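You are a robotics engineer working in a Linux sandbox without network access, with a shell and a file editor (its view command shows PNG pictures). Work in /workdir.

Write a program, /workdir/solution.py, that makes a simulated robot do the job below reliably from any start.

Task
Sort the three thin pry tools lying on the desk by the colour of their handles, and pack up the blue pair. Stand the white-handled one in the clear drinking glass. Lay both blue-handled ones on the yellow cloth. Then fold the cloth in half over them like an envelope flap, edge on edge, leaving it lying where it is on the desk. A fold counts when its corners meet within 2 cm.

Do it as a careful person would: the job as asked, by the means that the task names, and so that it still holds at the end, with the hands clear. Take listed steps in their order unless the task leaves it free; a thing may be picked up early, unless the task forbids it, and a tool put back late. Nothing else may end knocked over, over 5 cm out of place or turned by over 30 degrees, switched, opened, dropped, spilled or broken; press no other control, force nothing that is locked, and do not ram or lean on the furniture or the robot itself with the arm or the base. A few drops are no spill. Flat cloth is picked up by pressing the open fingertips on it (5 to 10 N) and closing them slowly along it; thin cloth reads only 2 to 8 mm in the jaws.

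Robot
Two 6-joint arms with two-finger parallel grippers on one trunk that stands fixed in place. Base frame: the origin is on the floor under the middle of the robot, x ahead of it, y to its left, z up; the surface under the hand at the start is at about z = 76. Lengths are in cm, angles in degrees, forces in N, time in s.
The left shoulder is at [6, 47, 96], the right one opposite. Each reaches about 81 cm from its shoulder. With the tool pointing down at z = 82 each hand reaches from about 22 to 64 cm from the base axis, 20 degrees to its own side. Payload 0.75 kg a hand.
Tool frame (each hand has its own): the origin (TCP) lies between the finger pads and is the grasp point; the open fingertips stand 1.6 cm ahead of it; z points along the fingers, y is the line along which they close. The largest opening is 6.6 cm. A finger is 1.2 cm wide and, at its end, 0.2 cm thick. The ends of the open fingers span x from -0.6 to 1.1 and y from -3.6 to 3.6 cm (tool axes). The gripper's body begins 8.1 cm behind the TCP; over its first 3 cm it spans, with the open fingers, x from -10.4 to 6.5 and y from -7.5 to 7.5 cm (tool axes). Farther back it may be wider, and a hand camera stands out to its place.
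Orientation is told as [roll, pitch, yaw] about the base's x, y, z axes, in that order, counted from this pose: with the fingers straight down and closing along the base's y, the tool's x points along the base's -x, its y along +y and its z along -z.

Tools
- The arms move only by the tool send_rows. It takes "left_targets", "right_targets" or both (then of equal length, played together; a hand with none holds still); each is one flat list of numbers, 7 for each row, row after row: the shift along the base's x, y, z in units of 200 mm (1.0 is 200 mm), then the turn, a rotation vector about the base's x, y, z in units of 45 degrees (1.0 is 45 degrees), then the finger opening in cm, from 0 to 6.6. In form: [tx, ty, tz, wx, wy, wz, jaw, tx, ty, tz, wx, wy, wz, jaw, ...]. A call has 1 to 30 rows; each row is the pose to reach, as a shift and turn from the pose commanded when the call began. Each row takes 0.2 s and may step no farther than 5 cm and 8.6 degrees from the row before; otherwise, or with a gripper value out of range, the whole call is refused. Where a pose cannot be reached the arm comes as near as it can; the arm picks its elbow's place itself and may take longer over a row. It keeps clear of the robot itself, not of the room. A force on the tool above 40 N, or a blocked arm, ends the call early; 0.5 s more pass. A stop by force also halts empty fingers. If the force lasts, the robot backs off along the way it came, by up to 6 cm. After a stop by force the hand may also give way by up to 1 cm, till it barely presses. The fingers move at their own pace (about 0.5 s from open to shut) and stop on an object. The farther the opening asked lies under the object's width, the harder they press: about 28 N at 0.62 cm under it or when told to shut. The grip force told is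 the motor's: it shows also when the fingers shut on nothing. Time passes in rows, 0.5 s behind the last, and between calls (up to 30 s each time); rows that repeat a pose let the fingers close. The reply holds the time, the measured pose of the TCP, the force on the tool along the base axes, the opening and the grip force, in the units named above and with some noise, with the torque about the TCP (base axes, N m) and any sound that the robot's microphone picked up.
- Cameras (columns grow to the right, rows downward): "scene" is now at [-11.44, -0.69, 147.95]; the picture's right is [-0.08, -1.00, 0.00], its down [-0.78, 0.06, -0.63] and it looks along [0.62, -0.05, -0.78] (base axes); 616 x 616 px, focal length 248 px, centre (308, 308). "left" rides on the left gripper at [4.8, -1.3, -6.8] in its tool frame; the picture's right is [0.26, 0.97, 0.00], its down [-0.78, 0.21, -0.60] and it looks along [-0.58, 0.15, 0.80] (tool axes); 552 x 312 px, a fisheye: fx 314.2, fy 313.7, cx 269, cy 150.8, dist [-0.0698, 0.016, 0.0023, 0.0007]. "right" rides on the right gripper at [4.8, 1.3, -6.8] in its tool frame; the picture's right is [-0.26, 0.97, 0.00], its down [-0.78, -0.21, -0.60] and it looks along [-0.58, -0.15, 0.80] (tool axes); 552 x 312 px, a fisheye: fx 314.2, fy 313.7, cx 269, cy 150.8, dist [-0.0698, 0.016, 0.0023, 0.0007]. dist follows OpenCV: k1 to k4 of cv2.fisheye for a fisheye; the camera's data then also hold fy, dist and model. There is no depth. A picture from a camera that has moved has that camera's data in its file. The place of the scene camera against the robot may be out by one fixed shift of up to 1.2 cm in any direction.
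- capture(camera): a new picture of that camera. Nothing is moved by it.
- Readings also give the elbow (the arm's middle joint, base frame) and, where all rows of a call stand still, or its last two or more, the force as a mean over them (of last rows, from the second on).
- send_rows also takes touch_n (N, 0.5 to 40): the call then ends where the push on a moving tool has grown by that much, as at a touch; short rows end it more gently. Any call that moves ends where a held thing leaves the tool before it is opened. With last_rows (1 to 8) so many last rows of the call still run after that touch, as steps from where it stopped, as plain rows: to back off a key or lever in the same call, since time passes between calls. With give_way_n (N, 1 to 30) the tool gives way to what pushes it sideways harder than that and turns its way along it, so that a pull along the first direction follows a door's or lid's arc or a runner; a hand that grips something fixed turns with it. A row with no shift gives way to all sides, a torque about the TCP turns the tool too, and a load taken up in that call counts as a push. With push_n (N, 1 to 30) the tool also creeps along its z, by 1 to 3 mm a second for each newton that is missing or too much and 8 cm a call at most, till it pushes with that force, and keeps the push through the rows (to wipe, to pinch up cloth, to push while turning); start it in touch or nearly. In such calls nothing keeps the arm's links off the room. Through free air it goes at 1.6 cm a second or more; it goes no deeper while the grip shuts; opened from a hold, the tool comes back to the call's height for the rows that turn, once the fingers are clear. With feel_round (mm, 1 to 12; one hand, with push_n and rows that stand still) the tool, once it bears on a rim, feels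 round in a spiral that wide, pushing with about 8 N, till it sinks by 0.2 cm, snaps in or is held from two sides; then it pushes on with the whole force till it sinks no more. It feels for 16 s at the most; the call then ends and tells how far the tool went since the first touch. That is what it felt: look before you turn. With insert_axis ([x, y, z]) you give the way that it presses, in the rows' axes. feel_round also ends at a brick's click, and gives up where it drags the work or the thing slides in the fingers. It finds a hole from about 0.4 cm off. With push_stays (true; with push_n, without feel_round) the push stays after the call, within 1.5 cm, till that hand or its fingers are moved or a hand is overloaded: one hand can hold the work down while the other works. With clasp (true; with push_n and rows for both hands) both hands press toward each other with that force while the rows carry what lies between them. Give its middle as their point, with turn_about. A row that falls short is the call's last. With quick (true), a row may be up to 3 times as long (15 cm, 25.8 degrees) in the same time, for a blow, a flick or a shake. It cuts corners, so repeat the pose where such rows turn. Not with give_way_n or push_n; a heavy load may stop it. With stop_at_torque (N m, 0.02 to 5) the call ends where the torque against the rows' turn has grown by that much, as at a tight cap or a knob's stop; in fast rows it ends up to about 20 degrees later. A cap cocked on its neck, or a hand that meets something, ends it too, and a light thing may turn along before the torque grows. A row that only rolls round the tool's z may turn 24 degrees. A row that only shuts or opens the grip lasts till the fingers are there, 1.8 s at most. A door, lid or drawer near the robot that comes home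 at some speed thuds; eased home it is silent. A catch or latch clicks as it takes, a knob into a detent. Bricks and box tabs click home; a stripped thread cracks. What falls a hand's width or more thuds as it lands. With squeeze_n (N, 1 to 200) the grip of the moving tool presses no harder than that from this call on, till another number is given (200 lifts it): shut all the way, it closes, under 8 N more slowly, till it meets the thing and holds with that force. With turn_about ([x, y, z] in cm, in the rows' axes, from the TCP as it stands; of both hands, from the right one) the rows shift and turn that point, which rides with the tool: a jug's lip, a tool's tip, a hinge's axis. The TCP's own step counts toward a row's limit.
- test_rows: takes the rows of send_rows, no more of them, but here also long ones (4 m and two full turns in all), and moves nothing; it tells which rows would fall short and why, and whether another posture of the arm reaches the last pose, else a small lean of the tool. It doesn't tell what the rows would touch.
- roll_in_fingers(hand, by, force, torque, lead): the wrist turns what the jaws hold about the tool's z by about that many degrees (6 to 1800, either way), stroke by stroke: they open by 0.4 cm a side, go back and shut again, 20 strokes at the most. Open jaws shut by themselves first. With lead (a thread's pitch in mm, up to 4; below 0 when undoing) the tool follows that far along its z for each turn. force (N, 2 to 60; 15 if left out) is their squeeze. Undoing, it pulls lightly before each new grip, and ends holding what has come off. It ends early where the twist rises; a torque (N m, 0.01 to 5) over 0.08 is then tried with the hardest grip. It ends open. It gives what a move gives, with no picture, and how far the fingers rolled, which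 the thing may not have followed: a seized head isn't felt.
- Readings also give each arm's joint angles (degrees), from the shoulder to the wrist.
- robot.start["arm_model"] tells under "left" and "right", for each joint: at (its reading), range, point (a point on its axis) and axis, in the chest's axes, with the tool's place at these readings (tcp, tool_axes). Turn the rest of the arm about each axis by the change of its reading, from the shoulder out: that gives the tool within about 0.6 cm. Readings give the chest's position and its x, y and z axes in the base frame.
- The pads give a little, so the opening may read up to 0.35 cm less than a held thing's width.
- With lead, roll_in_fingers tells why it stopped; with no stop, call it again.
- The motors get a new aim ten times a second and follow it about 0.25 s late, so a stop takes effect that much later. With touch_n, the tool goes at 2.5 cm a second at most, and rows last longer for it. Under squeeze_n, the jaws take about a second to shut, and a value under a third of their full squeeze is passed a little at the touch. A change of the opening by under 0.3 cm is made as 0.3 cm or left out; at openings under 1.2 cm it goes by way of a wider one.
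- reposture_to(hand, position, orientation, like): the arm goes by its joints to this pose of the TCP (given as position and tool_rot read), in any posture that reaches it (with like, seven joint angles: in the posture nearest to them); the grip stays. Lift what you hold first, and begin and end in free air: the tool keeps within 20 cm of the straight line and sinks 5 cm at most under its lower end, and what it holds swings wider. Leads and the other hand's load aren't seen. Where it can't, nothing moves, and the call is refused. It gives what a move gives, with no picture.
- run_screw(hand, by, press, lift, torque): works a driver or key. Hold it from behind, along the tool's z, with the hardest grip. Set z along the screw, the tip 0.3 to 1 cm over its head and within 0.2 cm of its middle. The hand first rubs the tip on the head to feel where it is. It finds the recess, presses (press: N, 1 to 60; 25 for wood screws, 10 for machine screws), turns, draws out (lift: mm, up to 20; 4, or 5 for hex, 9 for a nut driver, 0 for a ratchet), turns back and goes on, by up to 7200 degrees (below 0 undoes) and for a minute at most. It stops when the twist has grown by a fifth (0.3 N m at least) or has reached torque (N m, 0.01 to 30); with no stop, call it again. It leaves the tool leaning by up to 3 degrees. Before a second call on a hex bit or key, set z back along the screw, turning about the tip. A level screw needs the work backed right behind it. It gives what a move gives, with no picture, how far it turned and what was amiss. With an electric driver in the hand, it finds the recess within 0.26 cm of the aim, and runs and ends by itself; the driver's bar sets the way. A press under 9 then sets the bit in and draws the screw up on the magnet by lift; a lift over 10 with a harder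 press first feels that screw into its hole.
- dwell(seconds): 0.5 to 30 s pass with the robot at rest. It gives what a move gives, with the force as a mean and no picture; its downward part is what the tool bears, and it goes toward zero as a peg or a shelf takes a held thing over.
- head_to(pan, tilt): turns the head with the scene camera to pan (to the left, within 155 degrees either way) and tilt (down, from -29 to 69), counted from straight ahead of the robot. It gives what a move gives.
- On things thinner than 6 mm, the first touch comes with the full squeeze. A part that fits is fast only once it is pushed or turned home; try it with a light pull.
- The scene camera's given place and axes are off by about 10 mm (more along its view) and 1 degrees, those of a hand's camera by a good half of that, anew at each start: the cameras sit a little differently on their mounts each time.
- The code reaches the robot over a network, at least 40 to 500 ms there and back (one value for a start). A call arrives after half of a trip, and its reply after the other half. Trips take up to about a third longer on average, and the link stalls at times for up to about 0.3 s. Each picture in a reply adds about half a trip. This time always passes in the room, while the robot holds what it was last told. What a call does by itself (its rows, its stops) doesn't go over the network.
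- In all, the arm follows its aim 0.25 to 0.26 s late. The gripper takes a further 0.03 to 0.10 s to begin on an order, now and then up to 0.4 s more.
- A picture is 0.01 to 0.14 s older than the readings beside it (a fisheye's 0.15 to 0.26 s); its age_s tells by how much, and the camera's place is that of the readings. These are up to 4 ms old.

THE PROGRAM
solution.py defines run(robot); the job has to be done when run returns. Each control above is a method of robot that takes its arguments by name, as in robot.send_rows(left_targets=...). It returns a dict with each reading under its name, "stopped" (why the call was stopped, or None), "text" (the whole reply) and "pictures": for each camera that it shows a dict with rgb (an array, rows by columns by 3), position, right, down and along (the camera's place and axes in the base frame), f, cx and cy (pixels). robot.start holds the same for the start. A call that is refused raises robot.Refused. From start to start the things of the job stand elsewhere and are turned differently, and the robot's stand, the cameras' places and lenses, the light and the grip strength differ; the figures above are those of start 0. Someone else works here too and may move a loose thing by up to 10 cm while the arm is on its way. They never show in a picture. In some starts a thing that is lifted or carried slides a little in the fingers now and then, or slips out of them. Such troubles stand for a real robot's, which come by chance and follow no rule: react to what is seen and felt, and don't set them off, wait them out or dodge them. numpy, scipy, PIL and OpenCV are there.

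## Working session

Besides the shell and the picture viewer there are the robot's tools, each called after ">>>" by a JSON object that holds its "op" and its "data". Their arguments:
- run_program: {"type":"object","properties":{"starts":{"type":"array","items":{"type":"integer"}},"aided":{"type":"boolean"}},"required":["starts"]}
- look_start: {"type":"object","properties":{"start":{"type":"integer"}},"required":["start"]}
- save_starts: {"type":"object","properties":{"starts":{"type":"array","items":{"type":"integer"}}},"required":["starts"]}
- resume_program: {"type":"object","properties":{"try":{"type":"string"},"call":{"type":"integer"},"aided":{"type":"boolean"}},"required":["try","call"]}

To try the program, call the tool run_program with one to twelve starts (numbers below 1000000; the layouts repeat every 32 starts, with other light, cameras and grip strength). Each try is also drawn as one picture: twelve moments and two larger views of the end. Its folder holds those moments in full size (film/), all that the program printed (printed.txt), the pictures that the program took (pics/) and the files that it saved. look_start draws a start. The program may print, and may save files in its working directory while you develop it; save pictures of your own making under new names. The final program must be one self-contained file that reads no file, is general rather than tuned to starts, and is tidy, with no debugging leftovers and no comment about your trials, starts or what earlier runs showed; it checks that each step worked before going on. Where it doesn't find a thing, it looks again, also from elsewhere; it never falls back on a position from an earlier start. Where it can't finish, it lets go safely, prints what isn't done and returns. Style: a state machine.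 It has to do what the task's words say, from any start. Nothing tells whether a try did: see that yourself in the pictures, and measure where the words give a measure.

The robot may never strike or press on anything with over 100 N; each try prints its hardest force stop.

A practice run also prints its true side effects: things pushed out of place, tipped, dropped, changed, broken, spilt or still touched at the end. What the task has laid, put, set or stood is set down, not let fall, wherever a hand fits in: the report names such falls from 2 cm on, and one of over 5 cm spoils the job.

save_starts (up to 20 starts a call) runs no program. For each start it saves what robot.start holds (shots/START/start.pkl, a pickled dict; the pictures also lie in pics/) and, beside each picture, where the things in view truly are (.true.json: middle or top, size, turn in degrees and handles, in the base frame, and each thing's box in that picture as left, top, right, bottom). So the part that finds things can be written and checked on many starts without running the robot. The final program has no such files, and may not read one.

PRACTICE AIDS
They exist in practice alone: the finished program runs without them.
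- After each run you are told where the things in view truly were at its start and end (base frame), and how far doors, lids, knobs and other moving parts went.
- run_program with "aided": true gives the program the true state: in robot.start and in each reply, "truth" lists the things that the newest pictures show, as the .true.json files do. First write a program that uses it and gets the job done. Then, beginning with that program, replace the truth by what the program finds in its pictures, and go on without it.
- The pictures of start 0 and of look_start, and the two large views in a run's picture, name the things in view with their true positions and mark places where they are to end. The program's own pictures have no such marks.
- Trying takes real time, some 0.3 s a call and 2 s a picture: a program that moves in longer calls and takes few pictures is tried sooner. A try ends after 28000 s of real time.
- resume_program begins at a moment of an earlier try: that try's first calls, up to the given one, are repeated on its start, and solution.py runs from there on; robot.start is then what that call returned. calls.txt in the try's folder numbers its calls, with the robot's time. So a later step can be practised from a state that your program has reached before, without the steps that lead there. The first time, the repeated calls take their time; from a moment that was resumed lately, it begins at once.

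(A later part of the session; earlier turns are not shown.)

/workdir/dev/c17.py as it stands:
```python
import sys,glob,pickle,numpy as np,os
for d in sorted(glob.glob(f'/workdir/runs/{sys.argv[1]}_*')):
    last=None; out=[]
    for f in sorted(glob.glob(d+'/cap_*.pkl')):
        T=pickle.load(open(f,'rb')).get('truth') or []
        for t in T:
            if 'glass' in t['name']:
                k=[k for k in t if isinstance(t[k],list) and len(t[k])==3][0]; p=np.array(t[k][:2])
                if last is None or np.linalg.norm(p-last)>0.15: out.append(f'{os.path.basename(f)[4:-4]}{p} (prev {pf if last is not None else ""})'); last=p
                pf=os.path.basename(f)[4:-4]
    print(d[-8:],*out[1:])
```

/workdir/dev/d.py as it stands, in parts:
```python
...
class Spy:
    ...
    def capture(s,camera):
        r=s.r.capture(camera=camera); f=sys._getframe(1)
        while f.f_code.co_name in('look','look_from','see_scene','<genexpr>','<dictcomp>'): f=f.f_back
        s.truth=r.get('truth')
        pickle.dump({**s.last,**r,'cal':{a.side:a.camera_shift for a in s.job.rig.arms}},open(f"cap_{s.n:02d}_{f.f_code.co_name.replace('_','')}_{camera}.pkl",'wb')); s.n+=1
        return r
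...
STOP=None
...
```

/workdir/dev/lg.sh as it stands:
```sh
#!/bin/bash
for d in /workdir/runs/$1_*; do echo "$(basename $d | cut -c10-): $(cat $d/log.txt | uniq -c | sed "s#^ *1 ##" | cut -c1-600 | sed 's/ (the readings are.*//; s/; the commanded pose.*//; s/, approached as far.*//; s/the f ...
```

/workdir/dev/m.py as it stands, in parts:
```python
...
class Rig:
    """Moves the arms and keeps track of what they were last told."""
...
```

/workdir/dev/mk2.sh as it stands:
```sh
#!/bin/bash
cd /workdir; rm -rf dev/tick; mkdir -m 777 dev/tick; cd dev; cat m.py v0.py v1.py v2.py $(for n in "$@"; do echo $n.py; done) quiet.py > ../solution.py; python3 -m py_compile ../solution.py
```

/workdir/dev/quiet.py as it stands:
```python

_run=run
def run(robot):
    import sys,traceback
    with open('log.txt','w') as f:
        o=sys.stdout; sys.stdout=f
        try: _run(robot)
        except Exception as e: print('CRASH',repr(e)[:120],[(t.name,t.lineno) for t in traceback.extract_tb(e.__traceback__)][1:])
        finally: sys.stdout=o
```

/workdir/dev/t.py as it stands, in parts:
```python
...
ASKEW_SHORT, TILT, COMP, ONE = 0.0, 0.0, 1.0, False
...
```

>>> {"op": "run_program", "data": {"starts": [21,53,85,117,149,181,213,245,277,309,20,25], "aided": true}}

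```text
start 21: the program ran to its end; ended at 419 s after 329 calls; force stops 0; side effects: none; picture: runs/045_start21/film.png
truly, at the start (base frame, cm): pry tool middle [30.3, 24.0, 76.4], turned -90.0 degrees; beaker top [49.1, 15.3, 77.2], turned -165.0 degrees; pry tool middle [30.3, 19.0, 76.4], turned -90.0 degrees; microfibre cloth middle [40.3, -7.3, 76.3], its own corners [[23.8, 9.7, 76.3], [23.5, -22.7, 76.4], [55.8, -23.5, 76.5], [56.0, 8.7, 76.7]], 100% lying open; pry tool middle [30.3, 14.0, 76.4], turned -90.0 degrees; right desk area top [40.2, -7.2, 76.0], turned -90.0 degrees; coin button middle [67.9, 27.0, 87.5], slid to -0.0 (shut 0.0, open 0.3); rinsing glass middle [49.1, 15.3, 80.6], turned -165.0 degrees; task lamp switch middle [54.6, -26.2, 78.8], slid to 0.0 (shut 0.0, open 0.7); nippers handle middle [60.3, 46.7, 76.7], turned to -0.0 degrees (shut 0.0, open 14.0); joystick middle [66.9, 14.8, 89.3], turned to -0.0 degrees (shut 0.0, open -12.0); blue nippers middle [63.2, 45.8, 76.7], turned -129.0 degrees; circuit board middle [65.9, 39.8, 76.9], turned -38.0 degrees; screen link lead middle [78.6, 31.4, 98.8]; video plug middle [69.1, 42.5, 76.8], turned -38.0 degrees; board power plug middle [70.2, 40.9, 76.7], turned -38.0 degrees
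truly, at the end (base frame, cm): pry tool middle [49.5, 16.4, 82.6], turned 114.0 degrees; beaker top [48.6, 15.6, 77.2], turned -171.0 degrees; microfibre cloth middle [31.6, -6.0, 76.7], its own corners [[24.4, 9.8, 76.3], [24.6, -22.4, 76.4], [23.4, -20.6, 76.9], [24.3, 11.1, 78.0]], 52% lying open; right desk area top [40.2, -7.2, 76.0], turned -90.0 degrees; rinsing glass middle [48.6, 15.6, 80.6], turned -171.0 degrees; task lamp switch middle [54.6, -26.2, 78.8], slid to 0.0 (shut 0.0, open 0.7); joystick middle [66.9, 14.8, 89.3], turned to -0.0 degrees (shut 0.0, open -12.0); blue nippers middle [63.2, 45.8, 76.7], turned -129.0 degrees; circuit board middle [65.9, 39.8, 76.9], turned -38.0 degrees
truly, parts that move: coin button slides from 0 (shut) to 3 (open) mm: -0 at the start, -0 to -0 on the way, -0 at the end; task lamp switch slides from 0 (shut) to 7 (open) mm: 0 at the start, 0 to 0 on the way, 0 at the end; nippers handle turns from 0 (shut) to 14 (open) degrees: -0 at the start, -0 to -0 on the way, -0 at the end; joystick turns from 0 (shut) to -12 (open) degrees: -0 at the start, -0 to -0 on the way, -0 at the end; select button slides from 0 (shut) to 3 (open) mm: -0 at the start, -0 to -0 on the way, -0 at the end; b button slides from 0 (shut) to 3 (open) mm: -0 at the start, -0 to -0 on the way, -0 at the end; a button slides from 0 (shut) to 3 (open) mm: -0 at the start, -0 to -0 on the way, -0 at the end; r button slides from 0 (shut) to 3 (open) mm: -0 at the start, -0 to -0 on the way, -0 at the end

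start 53: the program ran to its end; ended at 397 s after 353 calls; force stops 0; side effects: none; picture: runs/045_start53/film.png
truly, at the start (base frame, cm): pry tool middle [30.3, 24.0, 76.4], turned -90.0 degrees; pry tool middle [30.3, 19.0, 76.4], turned -90.0 degrees; microfibre cloth middle [40.3, -7.3, 76.3], its own corners [[23.8, 9.7, 76.3], [23.5, -22.7, 76.4], [55.8, -23.5, 76.5], [56.0, 8.7, 76.7]], 100% lying open; pry tool middle [30.3, 14.0, 76.4], turned -90.0 degrees; right desk area top [40.2, -7.2, 76.0], turned -90.0 degrees; rinsing glass middle [49.1, 15.3, 80.6], turned -165.0 degrees; task lamp switch middle [54.6, -26.2, 78.8], slid to 0.0 (shut 0.0, open 0.7); start button middle [64.6, 7.4, 81.1], slid to -0.0 (shut 0.0, open 0.3); select button middle [67.5, 2.4, 81.1], slid to -0.0 (shut 0.0, open 0.3); joystick middle [66.9, 14.8, 89.3], turned to -0.0 degrees (shut 0.0, open -12.0); coin button middle [67.9, 27.0, 87.5], slid to -0.0 (shut 0.0, open 0.3); b button middle [72.7, 3.9, 85.8], slid to -0.0 (shut 0.0, open 0.3); arcade control panel middle [72.1, 8.9, 85.3], turned to -0.0 degrees (shut 0.0, open 75.0); a button middle [74.9, 0.8, 86.0], slid to -0.0 (shut 0.0, open 0.3); r button middle [76.2, -2.8, 85.6], slid to -0.0 (shut 0.0, open 0.3); y button middle [75.7, 5.8, 87.4], slid to -0.0 (shut 0.0, open 0.3)
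truly, at the end (base frame, cm): pry tool middle [49.5, 16.3, 82.6], turned 73.0 degrees; beaker top [48.7, 15.5, 77.2], turned -171.0 degrees; microfibre cloth middle [32.1, -6.6, 76.7], its own corners [[24.2, 9.8, 76.3], [24.3, -22.5, 76.5], [24.3, -22.0, 77.4], [24.4, 9.9, 77.0]], 52% lying open; right desk area top [40.2, -7.2, 76.0], turned -90.0 degrees; rinsing glass middle [48.7, 15.5, 80.6], turned -171.0 degrees; task lamp switch middle [54.6, -26.2, 78.8], slid to 0.0 (shut 0.0, open 0.7); joystick middle [66.9, 14.8, 89.3], turned to -0.0 degrees (shut 0.0, open -12.0); monitor power button middle [73.3, -39.6, 100.6], slid to -0.0 (shut 0.0, open 0.2); wall lamp button middle [63.0, -61.2, 98.2], slid to -0.0 (shut 0.0, open 0.3); blue nippers middle [63.2, 45.8, 76.7], turned -129.0 degrees; circuit board middle [65.9, 39.8, 76.9], turned -38.0 degrees
truly, parts that move: task lamp switch slides from 0 (shut) to 7 (open) mm: 0 at the start, 0 to 0 on the way, 0 at the end; start button slides from 0 (shut) to 3 (open) mm: -0 at the start, -0 to -0 on the way, -0 at the end; select button slides from 0 (shut) to 3 (open) mm: -0 at the start, -0 to -0 on the way, -0 at the end; joystick turns from 0 (shut) to -12 (open) degrees: -0 at the start, -0 to -0 on the way, -0 at the end; coin button slides from 0 (shut) to 3 (open) mm: -0 at the start, -0 to -0 on the way, -0 at the end; b button slides from 0 (shut) to 3 (open) mm: -0 at the start, -0 to -0 on the way, -0 at the end; arcade control panel turns from 0 (shut) to 75 (open) degrees: -0 at the start, -0 to -0 on the way, -0 at the end; a button slides from 0 (shut) to 3 (open) mm: -0 at the start, -0 to -0 on the way, -0 at the end

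start 85: the program ran to its end; ended at 451 s after 337 calls; force stops 0; side effects: none; picture: runs/045_start85/film.png
truly, at the start (base frame, cm): pry tool middle [30.3, 24.0, 76.4], turned -90.0 degrees; beaker top [49.1, 15.3, 77.2], turned -165.0 degrees; pry tool middle [30.3, 19.0, 76.4], turned -90.0 degrees; microfibre cloth middle [40.3, -7.3, 76.3], its own corners [[23.8, 9.7, 76.3], [23.5, -22.7, 76.4], [55.8, -23.5, 76.5], [56.0, 8.7, 76.7]], 100% lying open; pry tool middle [30.3, 14.0, 76.4], turned -90.0 degrees; right desk area top [40.2, -7.2, 76.0], turned -90.0 degrees; rinsing glass middle [49.1, 15.3, 80.6], turned -165.0 degrees; task lamp switch middle [54.6, -26.2, 78.8], slid to 0.0 (shut 0.0, open 0.7); joystick middle [66.9, 14.8, 89.3], turned to -0.0 degrees (shut 0.0, open -12.0); coin button middle [67.9, 27.0, 87.5], slid to -0.0 (shut 0.0, open 0.3); start button middle [64.6, 7.4, 81.1], slid to -0.0 (shut 0.0, open 0.3); select button middle [67.5, 2.4, 81.1], slid to -0.0 (shut 0.0, open 0.3); b button middle [72.7, 3.9, 85.8], slid to -0.0 (shut 0.0, open 0.3); arcade control panel middle [72.1, 8.9, 85.3], turned to -0.0 degrees (shut 0.0, open 75.0); a button middle [74.9, 0.8, 86.0], slid to -0.0 (shut 0.0, open 0.3); r button middle [76.2, -2.8, 85.6], slid to -0.0 (shut 0.0, open 0.3)
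truly, at the end (base frame, cm): pry tool middle [49.4, 16.5, 82.6], turned 148.0 degrees; beaker top [48.5, 15.6, 77.2], turned -173.0 degrees; microfibre cloth middle [32.1, -6.7, 76.7], its own corners [[24.1, 9.6, 76.3], [24.9, -22.8, 76.4], [24.2, -22.2, 77.3], [24.1, 9.7, 77.0]], 52% lying open; right desk area top [40.2, -7.2, 76.0], turned -90.0 degrees; rinsing glass middle [48.5, 15.6, 80.6], turned -173.0 degrees; task lamp switch middle [54.6, -26.2, 78.8], slid to 0.0 (shut 0.0, open 0.7); joystick middle [66.9, 14.8, 89.3], turned to -0.0 degrees (shut 0.0, open -12.0); blue nippers middle [63.2, 45.8, 76.7], turned -129.0 degrees; circuit board middle [65.9, 39.8, 76.9], turned -38.0 degrees
truly, parts that move: task lamp switch slides from 0 (shut) to 7 (open) mm: 0 at the start, 0 to 0 on the way, 0 at the end; joystick turns from 0 (shut) to -12 (open) degrees: -0 at the start, -0 to -0 on the way, -0 at the end; coin button slides from 0 (shut) to 3 (open) mm: -0 at the start, -0 to -0 on the way, -0 at the end; start button slides from 0 (shut) to 3 (open) mm: -0 at the start, -0 to -0 on the way, -0 at the end; select button slides from 0 (shut) to 3 (open) mm: -0 at the start, -0 to -0 on the way, -0 at the end; b button slides from 0 (shut) to 3 (open) mm: -0 at the start, -0 to -0 on the way, -0 at the end; arcade control panel turns from 0 (shut) to 75 (open) degrees: -0 at the start, -0 to -0 on the way, -0 at the end; a button slides from 0 (shut) to 3 (open) mm: -0 at the start, -0 to -0 on the way, -0 at the end

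start 117: the program ran to its end; ended at 495 s after 364 calls; force stops 0; side effects: none; picture: runs/045_start117/film.png
truly, at the start (base frame, cm): pry tool middle [30.3, 24.0, 76.4], turned -90.0 degrees; pry tool middle [30.3, 19.0, 76.4], turned -90.0 degrees; microfibre cloth middle [40.3, -7.3, 76.3], its own corners [[23.8, 9.7, 76.3], [23.5, -22.7, 76.4], [55.8, -23.5, 76.5], [56.0, 8.7, 76.7]], 100% lying open; pry tool middle [30.3, 14.0, 76.4], turned -90.0 degrees; right desk area top [40.2, -7.2, 76.0], turned -90.0 degrees; rinsing glass middle [49.1, 15.3, 80.6], turned -165.0 degrees; joystick middle [66.9, 14.8, 89.3], turned to -0.0 degrees (shut 0.0, open -12.0); coin button middle [67.9, 27.0, 87.5], slid to -0.0 (shut 0.0, open 0.3); start button middle [64.6, 7.4, 81.1], slid to -0.0 (shut 0.0, open 0.3); arcade control panel middle [72.1, 8.9, 85.3], turned to -0.0 degrees (shut 0.0, open 75.0); select button middle [67.5, 2.4, 81.1], slid to -0.0 (shut 0.0, open 0.3); task lamp switch middle [54.6, -26.2, 78.8], slid to 0.0 (shut 0.0, open 0.7); b button middle [72.7, 3.9, 85.8], slid to -0.0 (shut 0.0, open 0.3); screen link lead middle [78.6, 31.4, 98.8]
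truly, at the end (base frame, cm): pry tool middle [49.8, 16.3, 82.6], turned 150.0 degrees; beaker top [49.1, 15.3, 77.2], turned -165.0 degrees; pry tool middle [33.3, -5.5, 76.8], turned 2.0 degrees; microfibre cloth middle [31.1, -6.4, 76.7], its own corners [[25.0, 10.5, 76.3], [22.4, -21.4, 76.4], [20.8, -20.6, 76.6], [24.9, 10.9, 77.1]], 53% lying open; pry tool middle [30.5, -6.0, 76.8], turned 178.0 degrees; right desk area top [40.2, -7.2, 76.0], turned -90.0 degrees; rinsing glass middle [49.1, 15.3, 80.6], turned -165.0 degrees; joystick middle [66.9, 14.8, 89.3], turned to -0.0 degrees (shut 0.0, open -12.0); monitor power button middle [73.3, -39.6, 100.6], slid to -0.0 (shut 0.0, open 0.2); nippers handle middle [60.3, 46.7, 76.7], turned to -0.0 degrees (shut 0.0, open 14.0); blue nippers middle [63.2, 45.8, 76.7], turned -129.0 degrees; circuit board middle [65.9, 39.8, 76.9], turned -38.0 degrees
truly, parts that move: joystick turns from 0 (shut) to -12 (open) degrees: -0 at the start, -0 to -0 on the way, -0 at the end; coin button slides from 0 (shut) to 3 (open) mm: -0 at the start, -0 to -0 on the way, -0 at the end; start button slides from 0 (shut) to 3 (open) mm: -0 at the start, -0 to -0 on the way, -0 at the end; arcade control panel turns from 0 (shut) to 75 (open) degrees: -0 at the start, -0 to -0 on the way, -0 at the end; select button slides from 0 (shut) to 3 (open) mm: -0 at the start, -0 to -0 on the way, -0 at the end; task lamp switch slides from 0 (shut) to 7 (open) mm: 0 at the start, 0 to 0 on the way, 0 at the end; b button slides from 0 (shut) to 3 (open) mm: -0 at the start, -0 to -0 on the way, -0 at the end; nippers handle turns from 0 (shut) to 14 (open) degrees: -0 at the start, -0 to -0 on the way, -0 at the end

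start 149: the program ran to its end; ended at 364 s after 333 calls; force stops 0; side effects: none; picture: runs/045_start149/film.png
truly, at the start (base frame, cm): pry tool middle [30.3, 24.0, 76.4], turned -90.0 degrees; beaker top [49.1, 15.3, 77.2], turned -165.0 degrees; pry tool middle [30.3, 19.0, 76.4], turned -90.0 degrees; microfibre cloth middle [40.3, -7.3, 76.3], its own corners [[23.8, 9.7, 76.3], [23.5, -22.7, 76.4], [55.8, -23.5, 76.5], [56.0, 8.7, 76.7]], 100% lying open; pry tool middle [30.3, 14.0, 76.4], turned -90.0 degrees; right desk area top [40.2, -7.2, 76.0], turned -90.0 degrees; rinsing glass middle [49.1, 15.3, 80.6], turned -165.0 degrees; coin button middle [67.9, 27.0, 87.5], slid to -0.0 (shut 0.0, open 0.3); joystick middle [66.9, 14.8, 89.3], turned to -0.0 degrees (shut 0.0, open -12.0); task lamp switch middle [54.6, -26.2, 78.8], slid to 0.0 (shut 0.0, open 0.7); nippers handle middle [60.3, 46.7, 76.7], turned to -0.0 degrees (shut 0.0, open 14.0); blue nippers middle [63.2, 45.8, 76.7], turned -129.0 degrees; circuit board middle [65.9, 39.8, 76.9], turned -38.0 degrees; screen link lead middle [78.6, 31.4, 98.8]; video plug middle [69.1, 42.5, 76.8], turned -38.0 degrees; board power plug middle [70.2, 40.9, 76.7], turned -38.0 degrees
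truly, at the end (base frame, cm): pry tool middle [49.5, 16.5, 82.6], turned 111.0 degrees; beaker top [48.7, 15.5, 77.2], turned -171.0 degrees; microfibre cloth middle [31.9, -6.7, 76.7], its own corners [[23.4, 9.3, 76.3], [25.0, -23.0, 76.5], [25.0, -22.6, 77.6], [22.9, 9.1, 76.8]], 52% lying open; right desk area top [40.2, -7.2, 76.0], turned -90.0 degrees; rinsing glass middle [48.7, 15.5, 80.6], turned -171.0 degrees; task lamp switch middle [54.6, -26.2, 78.8], slid to 0.0 (shut 0.0, open 0.7); joystick middle [66.9, 14.8, 89.3], turned to -0.0 degrees (shut 0.0, open -12.0); wall lamp button middle [63.0, -61.2, 98.2], slid to -0.0 (shut 0.0, open 0.3); blue nippers middle [63.2, 45.8, 76.7], turned -129.0 degrees; circuit board middle [65.9, 39.8, 76.9], turned -38.0 degrees
truly, parts that move: coin button slides from 0 (shut) to 3 (open) mm: -0 at the start, -0 to -0 on the way, -0 at the end; joystick turns from 0 (shut) to -12 (open) degrees: -0 at the start, -0 to -0 on the way, -0 at the end; task lamp switch slides from 0 (shut) to 7 (open) mm: 0 at the start, 0 to 0 on the way, 0 at the end; nippers handle turns from 0 (shut) to 14 (open) degrees: -0 at the start, -0 to -0 on the way, -0 at the end; select button slides from 0 (shut) to 3 (open) mm: -0 at the start, -0 to -0 on the way, -0 at the end; b button slides from 0 (shut) to 3 (open) mm: -0 at the start, -0 to -0 on the way, -0 at the end; a button slides from 0 (shut) to 3 (open) mm: -0 at the start, -0 to -0 on the way, -0 at the end; r button slides from 0 (shut) to 3 (open) mm: -0 at the start, -0 to -0 on the way, -0 at the end

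start 181: the program ran to its end; ended at 374 s after 348 calls; force stops 0; side effects: none; picture: runs/045_start181/film.png
truly, at the start (base frame, cm): pry tool middle [30.3, 24.0, 76.4], turned -90.0 degrees; pry tool middle [30.3, 19.0, 76.4], turned -90.0 degrees; microfibre cloth middle [40.3, -7.3, 76.3], its own corners [[23.8, 9.7, 76.3], [23.5, -22.7, 76.4], [55.8, -23.5, 76.5], [56.0, 8.7, 76.7]], 100% lying open; pry tool middle [30.3, 14.0, 76.4], turned -90.0 degrees; right desk area top [40.2, -7.2, 76.0], turned -90.0 degrees; rinsing glass middle [49.1, 15.3, 80.6], turned -165.0 degrees; task lamp switch middle [54.6, -26.2, 78.8], slid to 0.0 (shut 0.0, open 0.7); start button middle [64.6, 7.4, 81.1], slid to -0.0 (shut 0.0, open 0.3); coin button middle [67.9, 27.0, 87.5], slid to -0.0 (shut 0.0, open 0.3); select button middle [67.5, 2.4, 81.1], slid to -0.0 (shut 0.0, open 0.3); joystick middle [66.9, 14.8, 89.3], turned to -0.0 degrees (shut 0.0, open -12.0); b button middle [72.7, 3.9, 85.8], slid to -0.0 (shut 0.0, open 0.3); arcade control panel middle [72.1, 8.9, 85.3], turned to -0.0 degrees (shut 0.0, open 75.0); nippers handle middle [60.3, 46.7, 76.7], turned to -0.0 degrees (shut 0.0, open 14.0); a button middle [74.9, 0.8, 86.0], slid to -0.0 (shut 0.0, open 0.3); blue nippers middle [63.2, 45.8, 76.7], turned -129.0 degrees
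truly, at the end (base frame, cm): pry tool middle [49.6, 16.4, 82.6], turned 117.0 degrees; beaker top [48.7, 15.5, 77.2], turned -171.0 degrees; microfibre cloth middle [31.8, -6.5, 76.7], its own corners [[23.4, 9.4, 76.3], [25.1, -22.8, 76.4], [25.3, -22.5, 77.4], [22.8, 9.1, 77.3]], 51% lying open; right desk area top [40.2, -7.2, 76.0], turned -90.0 degrees; rinsing glass middle [48.7, 15.5, 80.6], turned -171.0 degrees; task lamp switch middle [54.6, -26.2, 78.8], slid to 0.0 (shut 0.0, open 0.7); joystick middle [66.9, 14.8, 89.3], turned to -0.0 degrees (shut 0.0, open -12.0); monitor power button middle [73.3, -39.6, 100.6], slid to -0.0 (shut 0.0, open 0.2); wall lamp button middle [63.0, -61.2, 98.2], slid to -0.0 (shut 0.0, open 0.3); blue nippers middle [63.2, 45.8, 76.7], turned -129.0 degrees; circuit board middle [65.9, 39.8, 76.9], turned -38.0 degrees
truly, parts that move: task lamp switch slides from 0 (shut) to 7 (open) mm: 0 at the start, 0 to 0 on the way, 0 at the end; start button slides from 0 (shut) to 3 (open) mm: -0 at the start, -0 to -0 on the way, -0 at the end; coin button slides from 0 (shut) to 3 (open) mm: -0 at the start, -0 to -0 on the way, -0 at the end; select button slides from 0 (shut) to 3 (open) mm: -0 at the start, -0 to -0 on the way, -0 at the end; joystick turns from 0 (shut) to -12 (open) degrees: -0 at the start, -0 to -0 on the way, -0 at the end; b button slides from 0 (shut) to 3 (open) mm: -0 at the start, -0 to -0 on the way, -0 at the end; arcade control panel turns from 0 (shut) to 75 (open) degrees: -0 at the start, -0 to -0 on the way, -0 at the end; nippers handle turns from 0 (shut) to 14 (open) degrees: -0 at the start, -0 to -0 on the way, -0 at the end

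start 213: the program ran to its end; ended at 375 s after 313 calls; force stops 0; side effects: none; picture: runs/045_start213/film.png
truly, at the start (base frame, cm): pry tool middle [30.3, 24.0, 76.4], turned -90.0 degrees; pry tool middle [30.3, 19.0, 76.4], turned -90.0 degrees; microfibre cloth middle [40.3, -7.3, 76.3], its own corners [[23.8, 9.7, 76.3], [23.5, -22.7, 76.4], [55.8, -23.5, 76.5], [56.0, 8.8, 76.7]], 100% lying open; pry tool middle [30.3, 14.0, 76.4], turned -90.0 degrees; right desk area top [40.2, -7.2, 76.0], turned -90.0 degrees; rinsing glass middle [49.1, 15.3, 80.6], turned -165.0 degrees; coin button middle [67.9, 27.0, 87.5], slid to -0.0 (shut 0.0, open 0.3); joystick middle [66.9, 14.8, 89.3], turned to -0.0 degrees (shut 0.0, open -12.0); nippers handle middle [60.3, 46.7, 76.7], turned to -0.0 degrees (shut 0.0, open 14.0); blue nippers middle [63.2, 45.8, 76.7], turned -129.0 degrees; circuit board middle [65.9, 39.8, 76.9], turned -38.0 degrees; screen link lead middle [78.6, 31.4, 98.8]; video plug middle [69.1, 42.5, 76.8], turned -38.0 degrees; board power plug middle [70.2, 41.0, 76.7], turned -38.0 degrees; barrel plug middle [71.9, 36.7, 76.7], turned -139.0 degrees; start button middle [64.6, 7.4, 81.1], slid to -0.0 (shut 0.0, open 0.3)
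truly, at the end (base frame, cm): pry tool middle [49.5, 16.4, 82.6], turned 132.0 degrees; beaker top [48.6, 15.6, 77.2], turned -171.0 degrees; microfibre cloth middle [32.5, -6.7, 76.7], its own corners [[24.3, 9.6, 76.3], [24.8, -22.7, 76.5], [24.6, -22.0, 77.4], [25.4, 10.0, 77.5]], 51% lying open; right desk area top [40.2, -7.2, 76.0], turned -90.0 degrees; rinsing glass middle [48.6, 15.6, 80.6], turned -171.0 degrees; task lamp switch middle [54.6, -26.2, 78.8], slid to 0.0 (shut 0.0, open 0.7); joystick middle [66.9, 14.8, 89.3], turned to -0.0 degrees (shut 0.0, open -12.0); blue nippers middle [63.2, 45.8, 76.7], turned -129.0 degrees; circuit board middle [65.9, 39.8, 76.9], turned -38.0 degrees
truly, parts that move: coin button slides from 0 (shut) to 3 (open) mm: -0 at the start, -0 to -0 on the way, -0 at the end; joystick turns from 0 (shut) to -12 (open) degrees: -0 at the start, -0 to -0 on the way, -0 at the end; nippers handle turns from 0 (shut) to 14 (open) degrees: -0 at the start, -0 to -0 on the way, -0 at the end; start button slides from 0 (shut) to 3 (open) mm: -0 at the start, -0 to -0 on the way, -0 at the end; task lamp switch slides from 0 (shut) to 7 (open) mm: 0 at the start, 0 to 0 on the way, 0 at the end; wall lamp button slides from 0 (shut) to 3 (open) mm: -0 at the start, -0 to -0 on the way, -0 at the end; select button slides from 0 (shut) to 3 (open) mm: -0 at the start, -0 to -0 on the way, -0 at the end; b button slides from 0 (shut) to 3 (open) mm: -0 at the start, -0 to -0 on the way, -0 at the end

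start 245: the program ran to its end; ended at 431 s after 309 calls; force stops 0; side effects: none; picture: runs/045_start245/film.png
truly, at the start (base frame, cm): pry tool middle [30.3, 24.0, 76.4], turned -90.0 degrees; pry tool middle [30.3, 19.0, 76.4], turned -90.0 degrees; microfibre cloth middle [40.3, -7.3, 76.3], its own corners [[23.8, 9.7, 76.3], [23.5, -22.7, 76.4], [55.8, -23.5, 76.5], [56.0, 8.7, 76.7]], 100% lying open; pry tool middle [30.3, 14.0, 76.4], turned -90.0 degrees; right desk area top [40.2, -7.2, 76.0], turned -90.0 degrees; rinsing glass middle [49.1, 15.3, 80.6], turned -165.0 degrees; coin button middle [67.9, 27.0, 87.5], slid to -0.0 (shut 0.0, open 0.3); joystick middle [66.9, 14.8, 89.3], turned to -0.0 degrees (shut 0.0, open -12.0); nippers handle middle [60.3, 46.7, 76.7], turned to -0.0 degrees (shut 0.0, open 14.0); blue nippers middle [63.2, 45.8, 76.7], turned -129.0 degrees; circuit board middle [65.9, 39.8, 76.9], turned -38.0 degrees; start button middle [64.6, 7.4, 81.1], slid to -0.0 (shut 0.0, open 0.3); video plug middle [69.1, 42.5, 76.8], turned -38.0 degrees; screen link lead middle [78.6, 31.4, 98.8]; board power plug middle [70.2, 40.9, 76.7], turned -38.0 degrees; barrel plug middle [71.9, 36.7, 76.7], turned -139.0 degrees
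truly, at the end (base frame, cm): pry tool middle [49.6, 16.4, 82.6], turned 114.0 degrees; beaker top [48.8, 15.4, 77.2], turned -170.0 degrees; microfibre cloth middle [32.4, -6.7, 76.7], its own corners [[24.1, 9.4, 76.3], [24.9, -22.8, 76.5], [25.1, -22.2, 77.2], [24.7, 9.5, 77.9]], 51% lying open; right desk area top [40.2, -7.2, 76.0], turned -90.0 degrees; rinsing glass middle [48.8, 15.4, 80.6], turned -170.0 degrees; task lamp switch middle [54.6, -26.2, 78.8], slid to 0.0 (shut 0.0, open 0.7); joystick middle [66.9, 14.8, 89.3], turned to -0.0 degrees (shut 0.0, open -12.0); blue nippers middle [63.2, 45.8, 76.7], turned -129.0 degrees; circuit board middle [65.9, 39.8, 76.9], turned -38.0 degrees
truly, parts that move: coin button slides from 0 (shut) to 3 (open) mm: -0 at the start, -0 to -0 on the way, -0 at the end; joystick turns from 0 (shut) to -12 (open) degrees: -0 at the start, -0 to -0 on the way, -0 at the end; nippers handle turns from 0 (shut) to 14 (open) degrees: -0 at the start, -0 to -0 on the way, -0 at the end; start button slides from 0 (shut) to 3 (open) mm: -0 at the start, -0 to -0 on the way, -0 at the end; task lamp switch slides from 0 (shut) to 7 (open) mm: 0 at the start, 0 to 0 on the way, 0 at the end; wall lamp button slides from 0 (shut) to 3 (open) mm: -0 at the start, -0 to -0 on the way, -0 at the end; select button slides from 0 (shut) to 3 (open) mm: -0 at the start, -0 to -0 on the way, -0 at the end; b button slides from 0 (shut) to 3 (open) mm: -0 at the start, -0 to -0 on the way, -0 at the end

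start 277: the program ran to its end; ended at 717 s after 444 calls; force stops 0; side effects: none; picture: runs/045_start277/film.png
truly, at the start (base frame, cm): pry tool middle [30.3, 24.0, 76.4], turned -90.0 degrees; pry tool middle [30.3, 19.0, 76.4], turned -90.0 degrees; microfibre cloth middle [40.3, -7.3, 76.3], its own corners [[23.8, 9.7, 76.3], [23.5, -22.7, 76.4], [55.8, -23.5, 76.5], [56.0, 8.8, 76.7]], 100% lying open; pry tool middle [30.3, 14.0, 76.4], turned -90.0 degrees; right desk area top [40.2, -7.2, 76.0], turned -90.0 degrees; rinsing glass middle [49.1, 15.3, 80.6], turned -165.0 degrees; coin button middle [67.9, 27.0, 87.5], slid to -0.0 (shut 0.0, open 0.3); joystick middle [66.9, 14.8, 89.3], turned to -0.0 degrees (shut 0.0, open -12.0); task lamp switch middle [54.6, -26.2, 78.8], slid to 0.0 (shut 0.0, open 0.7); circuit board middle [65.9, 39.8, 76.9], turned -38.0 degrees; nippers handle middle [60.3, 46.7, 76.7], turned to -0.0 degrees (shut 0.0, open 14.0); blue nippers middle [63.2, 45.8, 76.7], turned -129.0 degrees; arcade control panel middle [72.1, 8.9, 85.3], turned to -0.0 degrees (shut 0.0, open 75.0); screen link lead middle [78.6, 31.4, 98.8]; select button middle [67.5, 2.5, 81.1], slid to -0.0 (shut 0.0, open 0.3); b button middle [72.7, 3.9, 85.8], slid to -0.0 (shut 0.0, open 0.3)
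truly, at the end (base frame, cm): pry tool middle [49.8, 16.4, 82.6], turned 123.0 degrees; beaker top [49.1, 15.3, 77.2], turned -165.0 degrees; pry tool middle [34.1, -4.5, 76.8], turned 165.0 degrees; microfibre cloth middle [31.4, -6.8, 76.7], its own corners [[25.3, 10.0, 76.3], [22.3, -21.8, 76.4], [21.7, -20.9, 76.9], [25.4, 10.6, 77.2]], 52% lying open; pry tool middle [30.9, -6.3, 76.8], turned 171.0 degrees; right desk area top [40.2, -7.2, 76.0], turned -90.0 degrees; rinsing glass middle [49.1, 15.3, 80.6], turned -165.0 degrees; joystick middle [66.9, 14.8, 89.3], turned to -0.0 degrees (shut 0.0, open -12.0); nippers handle middle [60.3, 46.7, 76.7], turned to -0.0 degrees (shut 0.0, open 14.0); blue nippers middle [63.2, 45.8, 76.7], turned -129.0 degrees; circuit board middle [65.9, 39.8, 76.9], turned -38.0 degrees
truly, parts that move: coin button slides from 0 (shut) to 3 (open) mm: -0 at the start, -0 to -0 on the way, -0 at the end; joystick turns from 0 (shut) to -12 (open) degrees: -0 at the start, -0 to -0 on the way, -0 at the end; task lamp switch slides from 0 (shut) to 7 (open) mm: 0 at the start, 0 to 0 on the way, 0 at the end; nippers handle turns from 0 (shut) to 14 (open) degrees: -0 at the start, -0 to -0 on the way, -0 at the end; arcade control panel turns from 0 (shut) to 75 (open) degrees: -0 at the start, -0 to -0 on the way, -0 at the end; select button slides from 0 (shut) to 3 (open) mm: -0 at the start, -0 to -0 on the way, -0 at the end; b button slides from 0 (shut) to 3 (open) mm: -0 at the start, -0 to -0 on the way, -0 at the end; a button slides from 0 (shut) to 3 (open) mm: -0 at the start, -0 to -0 on the way, -0 at the end

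start 309: the program ran to its end; ended at 375 s after 306 calls; force stops 0; side effects: none; picture: runs/045_start309/film.png
truly, at the start (base frame, cm): pry tool middle [30.3, 24.0, 76.4], turned -90.0 degrees; beaker top [49.1, 15.3, 77.2], turned -165.0 degrees; pry tool middle [30.3, 19.0, 76.4], turned -90.0 degrees; microfibre cloth middle [40.3, -7.3, 76.3], its own corners [[23.8, 9.7, 76.3], [23.5, -22.7, 76.4], [55.8, -23.5, 76.5], [56.0, 8.8, 76.7]], 100% lying open; pry tool middle [30.3, 14.0, 76.4], turned -90.0 degrees; right desk area top [40.2, -7.2, 76.0], turned -90.0 degrees; coin button middle [67.9, 27.0, 87.5], slid to -0.0 (shut 0.0, open 0.3); rinsing glass middle [49.1, 15.3, 80.6], turned -165.0 degrees; nippers handle middle [60.3, 46.7, 76.7], turned to -0.0 degrees (shut 0.0, open 14.0); joystick middle [66.9, 14.8, 89.3], turned to -0.0 degrees (shut 0.0, open -12.0); blue nippers middle [63.2, 45.8, 76.7], turned -129.0 degrees; circuit board middle [65.9, 39.8, 76.9], turned -38.0 degrees; screen link lead middle [78.6, 31.4, 98.8]; video plug middle [69.1, 42.5, 76.8], turned -38.0 degrees; board power plug middle [70.2, 41.0, 76.7], turned -38.0 degrees; barrel plug middle [71.9, 36.7, 76.7], turned -139.0 degrees
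truly, at the end (base frame, cm): pry tool middle [49.4, 16.5, 82.6], turned 150.0 degrees; beaker top [48.6, 15.6, 77.2], turned -171.0 degrees; microfibre cloth middle [32.3, -6.8, 76.7], its own corners [[24.1, 9.6, 76.3], [24.7, -22.7, 76.5], [24.7, -22.4, 77.5], [24.4, 9.4, 77.3]], 52% lying open; right desk area top [40.2, -7.2, 76.0], turned -90.0 degrees; rinsing glass middle [48.6, 15.6, 80.6], turned -171.0 degrees; task lamp switch middle [54.6, -26.2, 78.8], slid to 0.0 (shut 0.0, open 0.7); joystick middle [66.9, 14.8, 89.3], turned to -0.0 degrees (shut 0.0, open -12.0); monitor power button middle [73.3, -39.6, 100.6], slid to -0.0 (shut 0.0, open 0.2); blue nippers middle [63.2, 45.8, 76.7], turned -129.0 degrees; circuit board middle [65.9, 39.8, 76.9], turned -38.0 degrees
truly, parts that move: coin button slides from 0 (shut) to 3 (open) mm: -0 at the start, -0 to -0 on the way, -0 at the end; nippers handle turns from 0 (shut) to 14 (open) degrees: -0 at the start, -0 to -0 on the way, -0 at the end; joystick turns from 0 (shut) to -12 (open) degrees: -0 at the start, -0 to -0 on the way, -0 at the end; monitor power button slides from 0 (shut) to 2 (open) mm: -0 at the start, -0 to -0 on the way, -0 at the end; wall lamp button slides from 0 (shut) to 3 (open) mm: -0 at the start, -0 to -0 on the way, -0 at the end; select button slides from 0 (shut) to 3 (open) mm: -0 at the start, -0 to -0 on the way, -0 at the end; b button slides from 0 (shut) to 3 (open) mm: -0 at the start, -0 to -0 on the way, -0 at the end; a button slides from 0 (shut) to 3 (open) mm: -0 at the start, -0 to -0 on the way, -0 at the end

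start 20: the program ran to its end; ended at 349 s after 314 calls; force stops 0; side effects: none; picture: runs/045_start20/film.png
truly, at the start (base frame, cm): pry tool middle [30.3, 24.0, 76.4], turned -90.0 degrees; beaker top [46.4, 17.3, 77.2], turned 1.0 degrees; pry tool middle [30.3, 19.0, 76.4], turned -90.0 degrees; microfibre cloth middle [40.3, -7.3, 76.3], its own corners [[23.8, 9.7, 76.3], [23.5, -22.7, 76.4], [55.8, -23.5, 76.5], [56.0, 8.8, 76.7]], 100% lying open; pry tool middle [30.3, 14.0, 76.4], turned -90.0 degrees; right desk area top [40.2, -7.2, 76.0], turned -90.0 degrees; rinsing glass middle [46.4, 17.3, 80.6], turned 1.0 degrees; coin button middle [67.9, 27.0, 87.5], slid to -0.0 (shut 0.0, open 0.3); joystick middle [66.9, 14.8, 89.3], turned to -0.0 degrees (shut 0.0, open -12.0); task lamp switch middle [54.6, -26.2, 78.8], slid to 0.0 (shut 0.0, open 0.7); start button middle [64.6, 7.4, 81.1], slid to -0.0 (shut 0.0, open 0.3); select button middle [67.5, 2.5, 81.1], slid to -0.0 (shut 0.0, open 0.3); circuit board middle [65.9, 39.8, 76.9], turned -38.0 degrees; screen link lead middle [78.6, 31.4, 98.8]; nippers handle middle [60.3, 46.7, 76.7], turned to -0.0 degrees (shut 0.0, open 14.0); blue nippers middle [63.2, 45.8, 76.7], turned -129.0 degrees
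truly, at the end (base frame, cm): pry tool middle [47.2, 18.1, 82.6], turned -124.0 degrees; beaker top [46.4, 17.3, 77.2], turned 1.0 degrees; microfibre cloth middle [32.3, -6.9, 76.7], its own corners [[24.1, 9.4, 76.3], [24.7, -22.9, 76.4], [24.2, -22.0, 77.4], [24.7, 9.6, 77.1]], 51% lying open; right desk area top [40.2, -7.2, 76.0], turned -90.0 degrees; rinsing glass middle [46.4, 17.3, 80.6], turned 1.0 degrees; task lamp switch middle [54.6, -26.2, 78.8], slid to 0.0 (shut 0.0, open 0.7); joystick middle [66.9, 14.8, 89.3], turned to -0.0 degrees (shut 0.0, open -12.0); monitor power button middle [73.3, -39.6, 100.6], slid to -0.0 (shut 0.0, open 0.2); nippers handle middle [60.3, 46.7, 76.7], turned to -0.0 degrees (shut 0.0, open 14.0); blue nippers middle [63.2, 45.8, 76.7], turned -129.0 degrees; circuit board middle [65.9, 39.8, 76.9], turned -38.0 degrees
truly, parts that move: coin button slides from 0 (shut) to 3 (open) mm: -0 at the start, -0 to -0 on the way, -0 at the end; joystick turns from 0 (shut) to -12 (open) degrees: -0 at the start, -0 to -0 on the way, -0 at the end; task lamp switch slides from 0 (shut) to 7 (open) mm: 0 at the start, 0 to 0 on the way, 0 at the end; start button slides from 0 (shut) to 3 (open) mm: -0 at the start, -0 to -0 on the way, -0 at the end; select button slides from 0 (shut) to 3 (open) mm: -0 at the start, -0 to -0 on the way, -0 at the end; nippers handle turns from 0 (shut) to 14 (open) degrees: -0 at the start, -0 to -0 on the way, -0 at the end; b button slides from 0 (shut) to 3 (open) mm: -0 at the start, -0 to -0 on the way, -0 at the end; a button slides from 0 (shut) to 3 (open) mm: -0 at the start, -0 to -0 on the way, -0 at the end

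start 25: the program ran to its end; ended at 408 s after 309 calls; force stops 0; side effects: none; picture: runs/045_start25/film.png
truly, at the start (base frame, cm): pry tool middle [30.3, 19.0, 76.4], turned -90.0 degrees; beaker top [45.1, 19.9, 77.2], turned 154.0 degrees; pry tool middle [30.3, 14.0, 76.4], turned -90.0 degrees; microfibre cloth middle [40.3, -12.3, 76.3], its own corners [[23.8, 4.7, 76.3], [23.5, -27.7, 76.4], [55.8, -28.5, 76.5], [56.0, 3.7, 76.7]], 100% lying open; pry tool middle [30.3, 9.0, 76.4], turned -90.0 degrees; right desk area top [40.2, -12.2, 76.0], turned -90.0 degrees; rinsing glass middle [45.1, 19.9, 80.6], turned 154.0 degrees; start button middle [64.6, 2.4, 81.1], slid to -0.0 (shut 0.0, open 0.3); joystick middle [66.9, 9.8, 89.3], turned to -0.0 degrees (shut 0.0, open -12.0); select button middle [67.5, -2.6, 81.1], slid to -0.0 (shut 0.0, open 0.3); coin button middle [67.9, 22.0, 87.5], slid to -0.0 (shut 0.0, open 0.3); b button middle [72.7, -1.1, 85.8], slid to -0.0 (shut 0.0, open 0.3); arcade control panel middle [72.1, 3.9, 85.3], turned to -0.0 degrees (shut 0.0, open 75.0); a button middle [74.9, -4.2, 86.0], slid to -0.0 (shut 0.0, open 0.3)
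truly, at the end (base frame, cm): pry tool middle [45.2, 21.1, 82.6], turned -136.0 degrees; beaker top [45.1, 19.9, 77.2], turned 154.0 degrees; microfibre cloth middle [32.3, -11.8, 76.7], its own corners [[24.7, 4.8, 76.3], [24.5, -27.6, 76.4], [24.1, -27.1, 77.4], [24.8, 4.8, 77.1]], 52% lying open; right desk area top [40.2, -12.2, 76.0], turned -90.0 degrees; rinsing glass middle [45.1, 19.9, 80.6], turned 154.0 degrees; task lamp switch middle [54.6, -31.2, 78.8], slid to 0.0 (shut 0.0, open 0.7); nippers handle middle [60.3, 41.7, 76.7], turned to -0.0 degrees (shut 0.0, open 14.0); blue nippers middle [63.2, 40.8, 76.7], turned -129.0 degrees; circuit board middle [65.9, 34.8, 76.9], turned -38.0 degrees; monitor power button middle [73.3, -44.6, 100.6], slid to -0.0 (shut 0.0, open 0.2); joystick middle [66.9, 9.8, 89.3], turned to -0.0 degrees (shut 0.0, open -12.0)
truly, parts that move: start button slides from 0 (shut) to 3 (open) mm: -0 at the start, -0 to -0 on the way, -0 at the end; joystick turns from 0 (shut) to -12 (open) degrees: -0 at the start, -0 to -0 on the way, -0 at the end; select button slides from 0 (shut) to 3 (open) mm: -0 at the start, -0 to -0 on the way, -0 at the end; coin button slides from 0 (shut) to 3 (open) mm: -0 at the start, -0 to -0 on the way, -0 at the end; b button slides from 0 (shut) to 3 (open) mm: -0 at the start, -0 to -0 on the way, -0 at the end; arcade control panel turns from 0 (shut) to 75 (open) degrees: -0 at the start, -0 to -0 on the way, -0 at the end; a button slides from 0 (shut) to 3 (open) mm: -0 at the start, -0 to -0 on the way, -0 at the end; nippers handle turns from 0 (shut) to 14 (open) degrees: -0 at the start, -0 to -0 on the way, -0 at the end
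```

```bash
cd /workdir; bash dev/lg.sh 045; python3 dev/c17.py 045
```

```text
149: 0 TILT=1.0 COMP=0 al 1.5 1.5 g0.49/24/0.0 g0.58/0/0.0 arch [0.3 1.1] held [1.7 -1. 3.] [1.4 1.2 2.2] tip [0.5 0.4] [0.5 -0.8] LAID [-0.5 -0.2 0.5] [-0. 0.4 1.1] 0.7 1.2 drag [-0.4 -0.4] [1.5 -0.3] Done. fmax 7.6 
25: 0 al 0.5 0.8 pick_white: the white tool is not where it was g0.21/0/0.0 g0.65/0/0.0 arch [0.9 0.9] held [1. -1.1 3.] [1.8 1.2 2.1] tip [1. 1.2] [0.7 -1.] LAID [0.1 0. 0.8] [-0.4 0.5 1.] 0.8 1.2 drag [0.9 0.1] [1. 0.1] Done. fmax 7.6 
181: 1 TILT=1.4 COMP=0 al 1.1 2.6 pick_blue: the blue tool is not where it was g0.33/24/0.0 g0.55/0/0.0 arch [0.5 1.2] held [1.6 -1.1 2.9] [1.7 0.8 2.4] tip [0.6 0.3] [0.7 -1.] LAID [-0.6 -0.3 1.] [0.2 0.3 1.] 1.2 1.1 drag [-0.4 -0.3] [1.6 -0.1] Done. fmax 7.8 
20: 1 al 0.1 2.8 g0.48/0/0.0 g0.43/0/0.0 arch [0.6 1.2] held [1.6 -0.9 2.8] [1.4 1.7 1.9] tip [0.6 1.] [0.9 -1.] LAID [0.6 0.2 0.8] [-0.5 0.9 1.] 1.0 1.4 drag [0.3 -0.3] [1.2 -0.2] Done. fmax 7.7 
85: 2 TILT=0.6 COMP=0.5 al 1.1 2.6 pick_white: the white tool is not where it was g0.25/24/0.0 g0.25/0/0.0 arch [0.4 1.3] held [0.7 -1.7 3.1] [1.7 1.4 2.1] tip [0.4 0.] [0.5 -0.6] LAID [-0. 0.1 0.7] [-0.7 0.6 0.9] 0.7 1.3 drag [0.3 -0.1] [1.4 -0.1] Done. fmax 7.6 
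21: 3 TILT=0 COMP=0 al 0.6 3.0 pick_blue: the blue tool is not where it was g0.64/24/0.0 g0.58/0/0.0 arch [0.6 0.9] held [1.1 -1.2 2.9] [1.8 1.1 2.1] tip [-0. 0.2] [0.5 -0.7] LAID [-0.1 1.3 1.7] [-1.2 1.8 0.5] 2.1 2.2 drag [0.6 0.1] [1.1 0.3] Done. fmax 7.3 
117: 4 ONE=True al 1.9 3.0 g0.57/0/0.7 arch [1.6 -0.9] held [24.4 -18.1 0.2] [3.2 -0.7 2.8] tip [1.2 -1.6] LAID [24.4 -18.1 0.2] [0.7 -3. 2.3] 30.3 3.8 drag [1.6 0.9] [-0.9 1.] g0.46/0/0.0 arch [1.6 -0.9] held [0.4 -1.4 3.2] [-1.6 0.8 0.2] tip [-0.6 -0.8] LAID [-0.1 0.4 0.8] [-1.6 0.8 0.2] 0.9 1.8 drag [1.2 0.8] [-1.1 1.3] Done. fmax 7.9 
309: 5 TILT=1.0 COMP=0 al 1.3 3.5 g0.25/24/0.0 g0.76/0/0.0 arch [0.3 1.2] held [1.3 -0.8 2.8] [1.9 1. 2.3] tip [0.6 0.5] [0.6 -0.8] LAID [0.3 -0.2 1.] [0. 0.3 1.] 1.1 1.0 drag [0.3 -0.1] [1.2 -0.] Done. fmax 7.6 
53: 6 TILT=1.4 COMP=0 al 2.6 1.8 pick_white: the white tool is not where it was g0.26/24/0.0 g0.26/0/0.0 arch [0.7 0.8] held [1.6 -0.6 2.9] [1.9 1.2 2.3] tip [1.1 1.1] [0.7 -0.8] LAID [0.2 0.1 0.7] [-0. 0.5 0.9] 0.7 1.0 drag [0.4 0.1] [0.8 0.2] Done. fmax 11.8 
245: 7 TILT=0.6 COMP=0.5 al 1.2 2.2 g0.49/24/0.0 g0.25/0/0.0 arch [0.6 1.4] held [2.3 -1.4 2.7] [2. 1. 2.1] tip [1.5 0.3] [0.7 -1.] LAID [0.6 0.1 1.6] [0.2 0.6 0.7] 1.7 0.9 drag [0.3 -0.3] [1.4 -0.1] Done. fmax 7.3 
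213: 8 TILT=0 COMP=0 al 1.4 2.6 g0.38/24/0.0 g0.43/0/0.0 arch [0.6 1.3] held [1.2 -1.5 3.] [1.7 1.1 2.3] tip [-0. 0.1] [0.7 -0.9] LAID [1.1 0.4 1.2] [-0.2 0.7 0.9] 1.7 1.2 drag [0.5 -0.1] [1.3 0.] Done. fmax 7.7 
277: 9 ONE=True al 1.0 3.2 raise_white: stopped in row 6 (left hand): the held thing left the tool pick_white: the white tool is not where it was g0.48/0/0.7 arch [1.9 -1.1] held [24.5 -17.8 0.2] [2.9 -0.5 2.6] tip [0.8 -1.1] LAID [24.5 -17.8 0.2] [1.5 -3.1 1.9] 30.2 3.9 drag [2. 0.3] [-1.1 0.5] g0.51/0/0.0 arch [2. -1.2] held [0.6 -1.5 3.1] [-0.6 0.9 0.5] tip [-0.5 -0.8] LAID [0.1 0.6 0.9] [-0.6 0.9 0.5] 1.1 1.2 drag [1.5 0.3] [-1.2 0.9] Done. fmax 18.8 
start117
start149 39_report_scene[48.7 15.5] (prev 38_report_scene)
start181 42_report_scene[48.7 15.5] (prev 41_report_scene)
_start20
_start21 40_report_scene[48.6 15.6] (prev 39_report_scene)
start213 37_report_scene[48.6 15.6] (prev 36_report_scene)
start245 37_report_scene[48.8 15.4] (prev 36_report_scene)
_start25
start277
start309 37_report_scene[48.6 15.6] (prev 36_report_scene)
_start53 42_report_scene[48.7 15.5] (prev 41_report_scene)
_start85 40_report_scene[48.5 15.6] (prev 39_report_scene)
```

```bash
cd /workdir
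cat > dev/p.py <<'E'
ONLY_FOLD=False
PARA=[dict(TILT=1.2,COMP=0,STOP='land_flap')]
_pl=Rig.play
def play(self,paths):
    f=sys._getframe(1); names=[]
    while f: names.append(f.f_code.co_name); f=f.f_back
    if 'lift_corners' in names or 'carry_flap' in names:
        n=max(len(p) for p in paths.values())
        for k in range(min(n,12)):
            _pl(self,{a:p[k:k+1] for a,p in paths.items()}); self.robot.capture(camera='scene')
            g=[t for t in self.robot.truth if 'glass' in t['name']]; a=self.arms[0]
            print(n,a.at[:4],a.force[:2],[v[:2] for v in g[0].values() if isinstance(v,list) and len(v)==3][0] if g else None)
            if k<7: self.robot.capture(camera='left')
        if n>12: _pl(self,{a:p[12:] for a,p in paths.items()})
    else: _pl(self,paths)
Rig.play=play
E
bash dev/mk2.sh t d p
```

```text
(no output)
```

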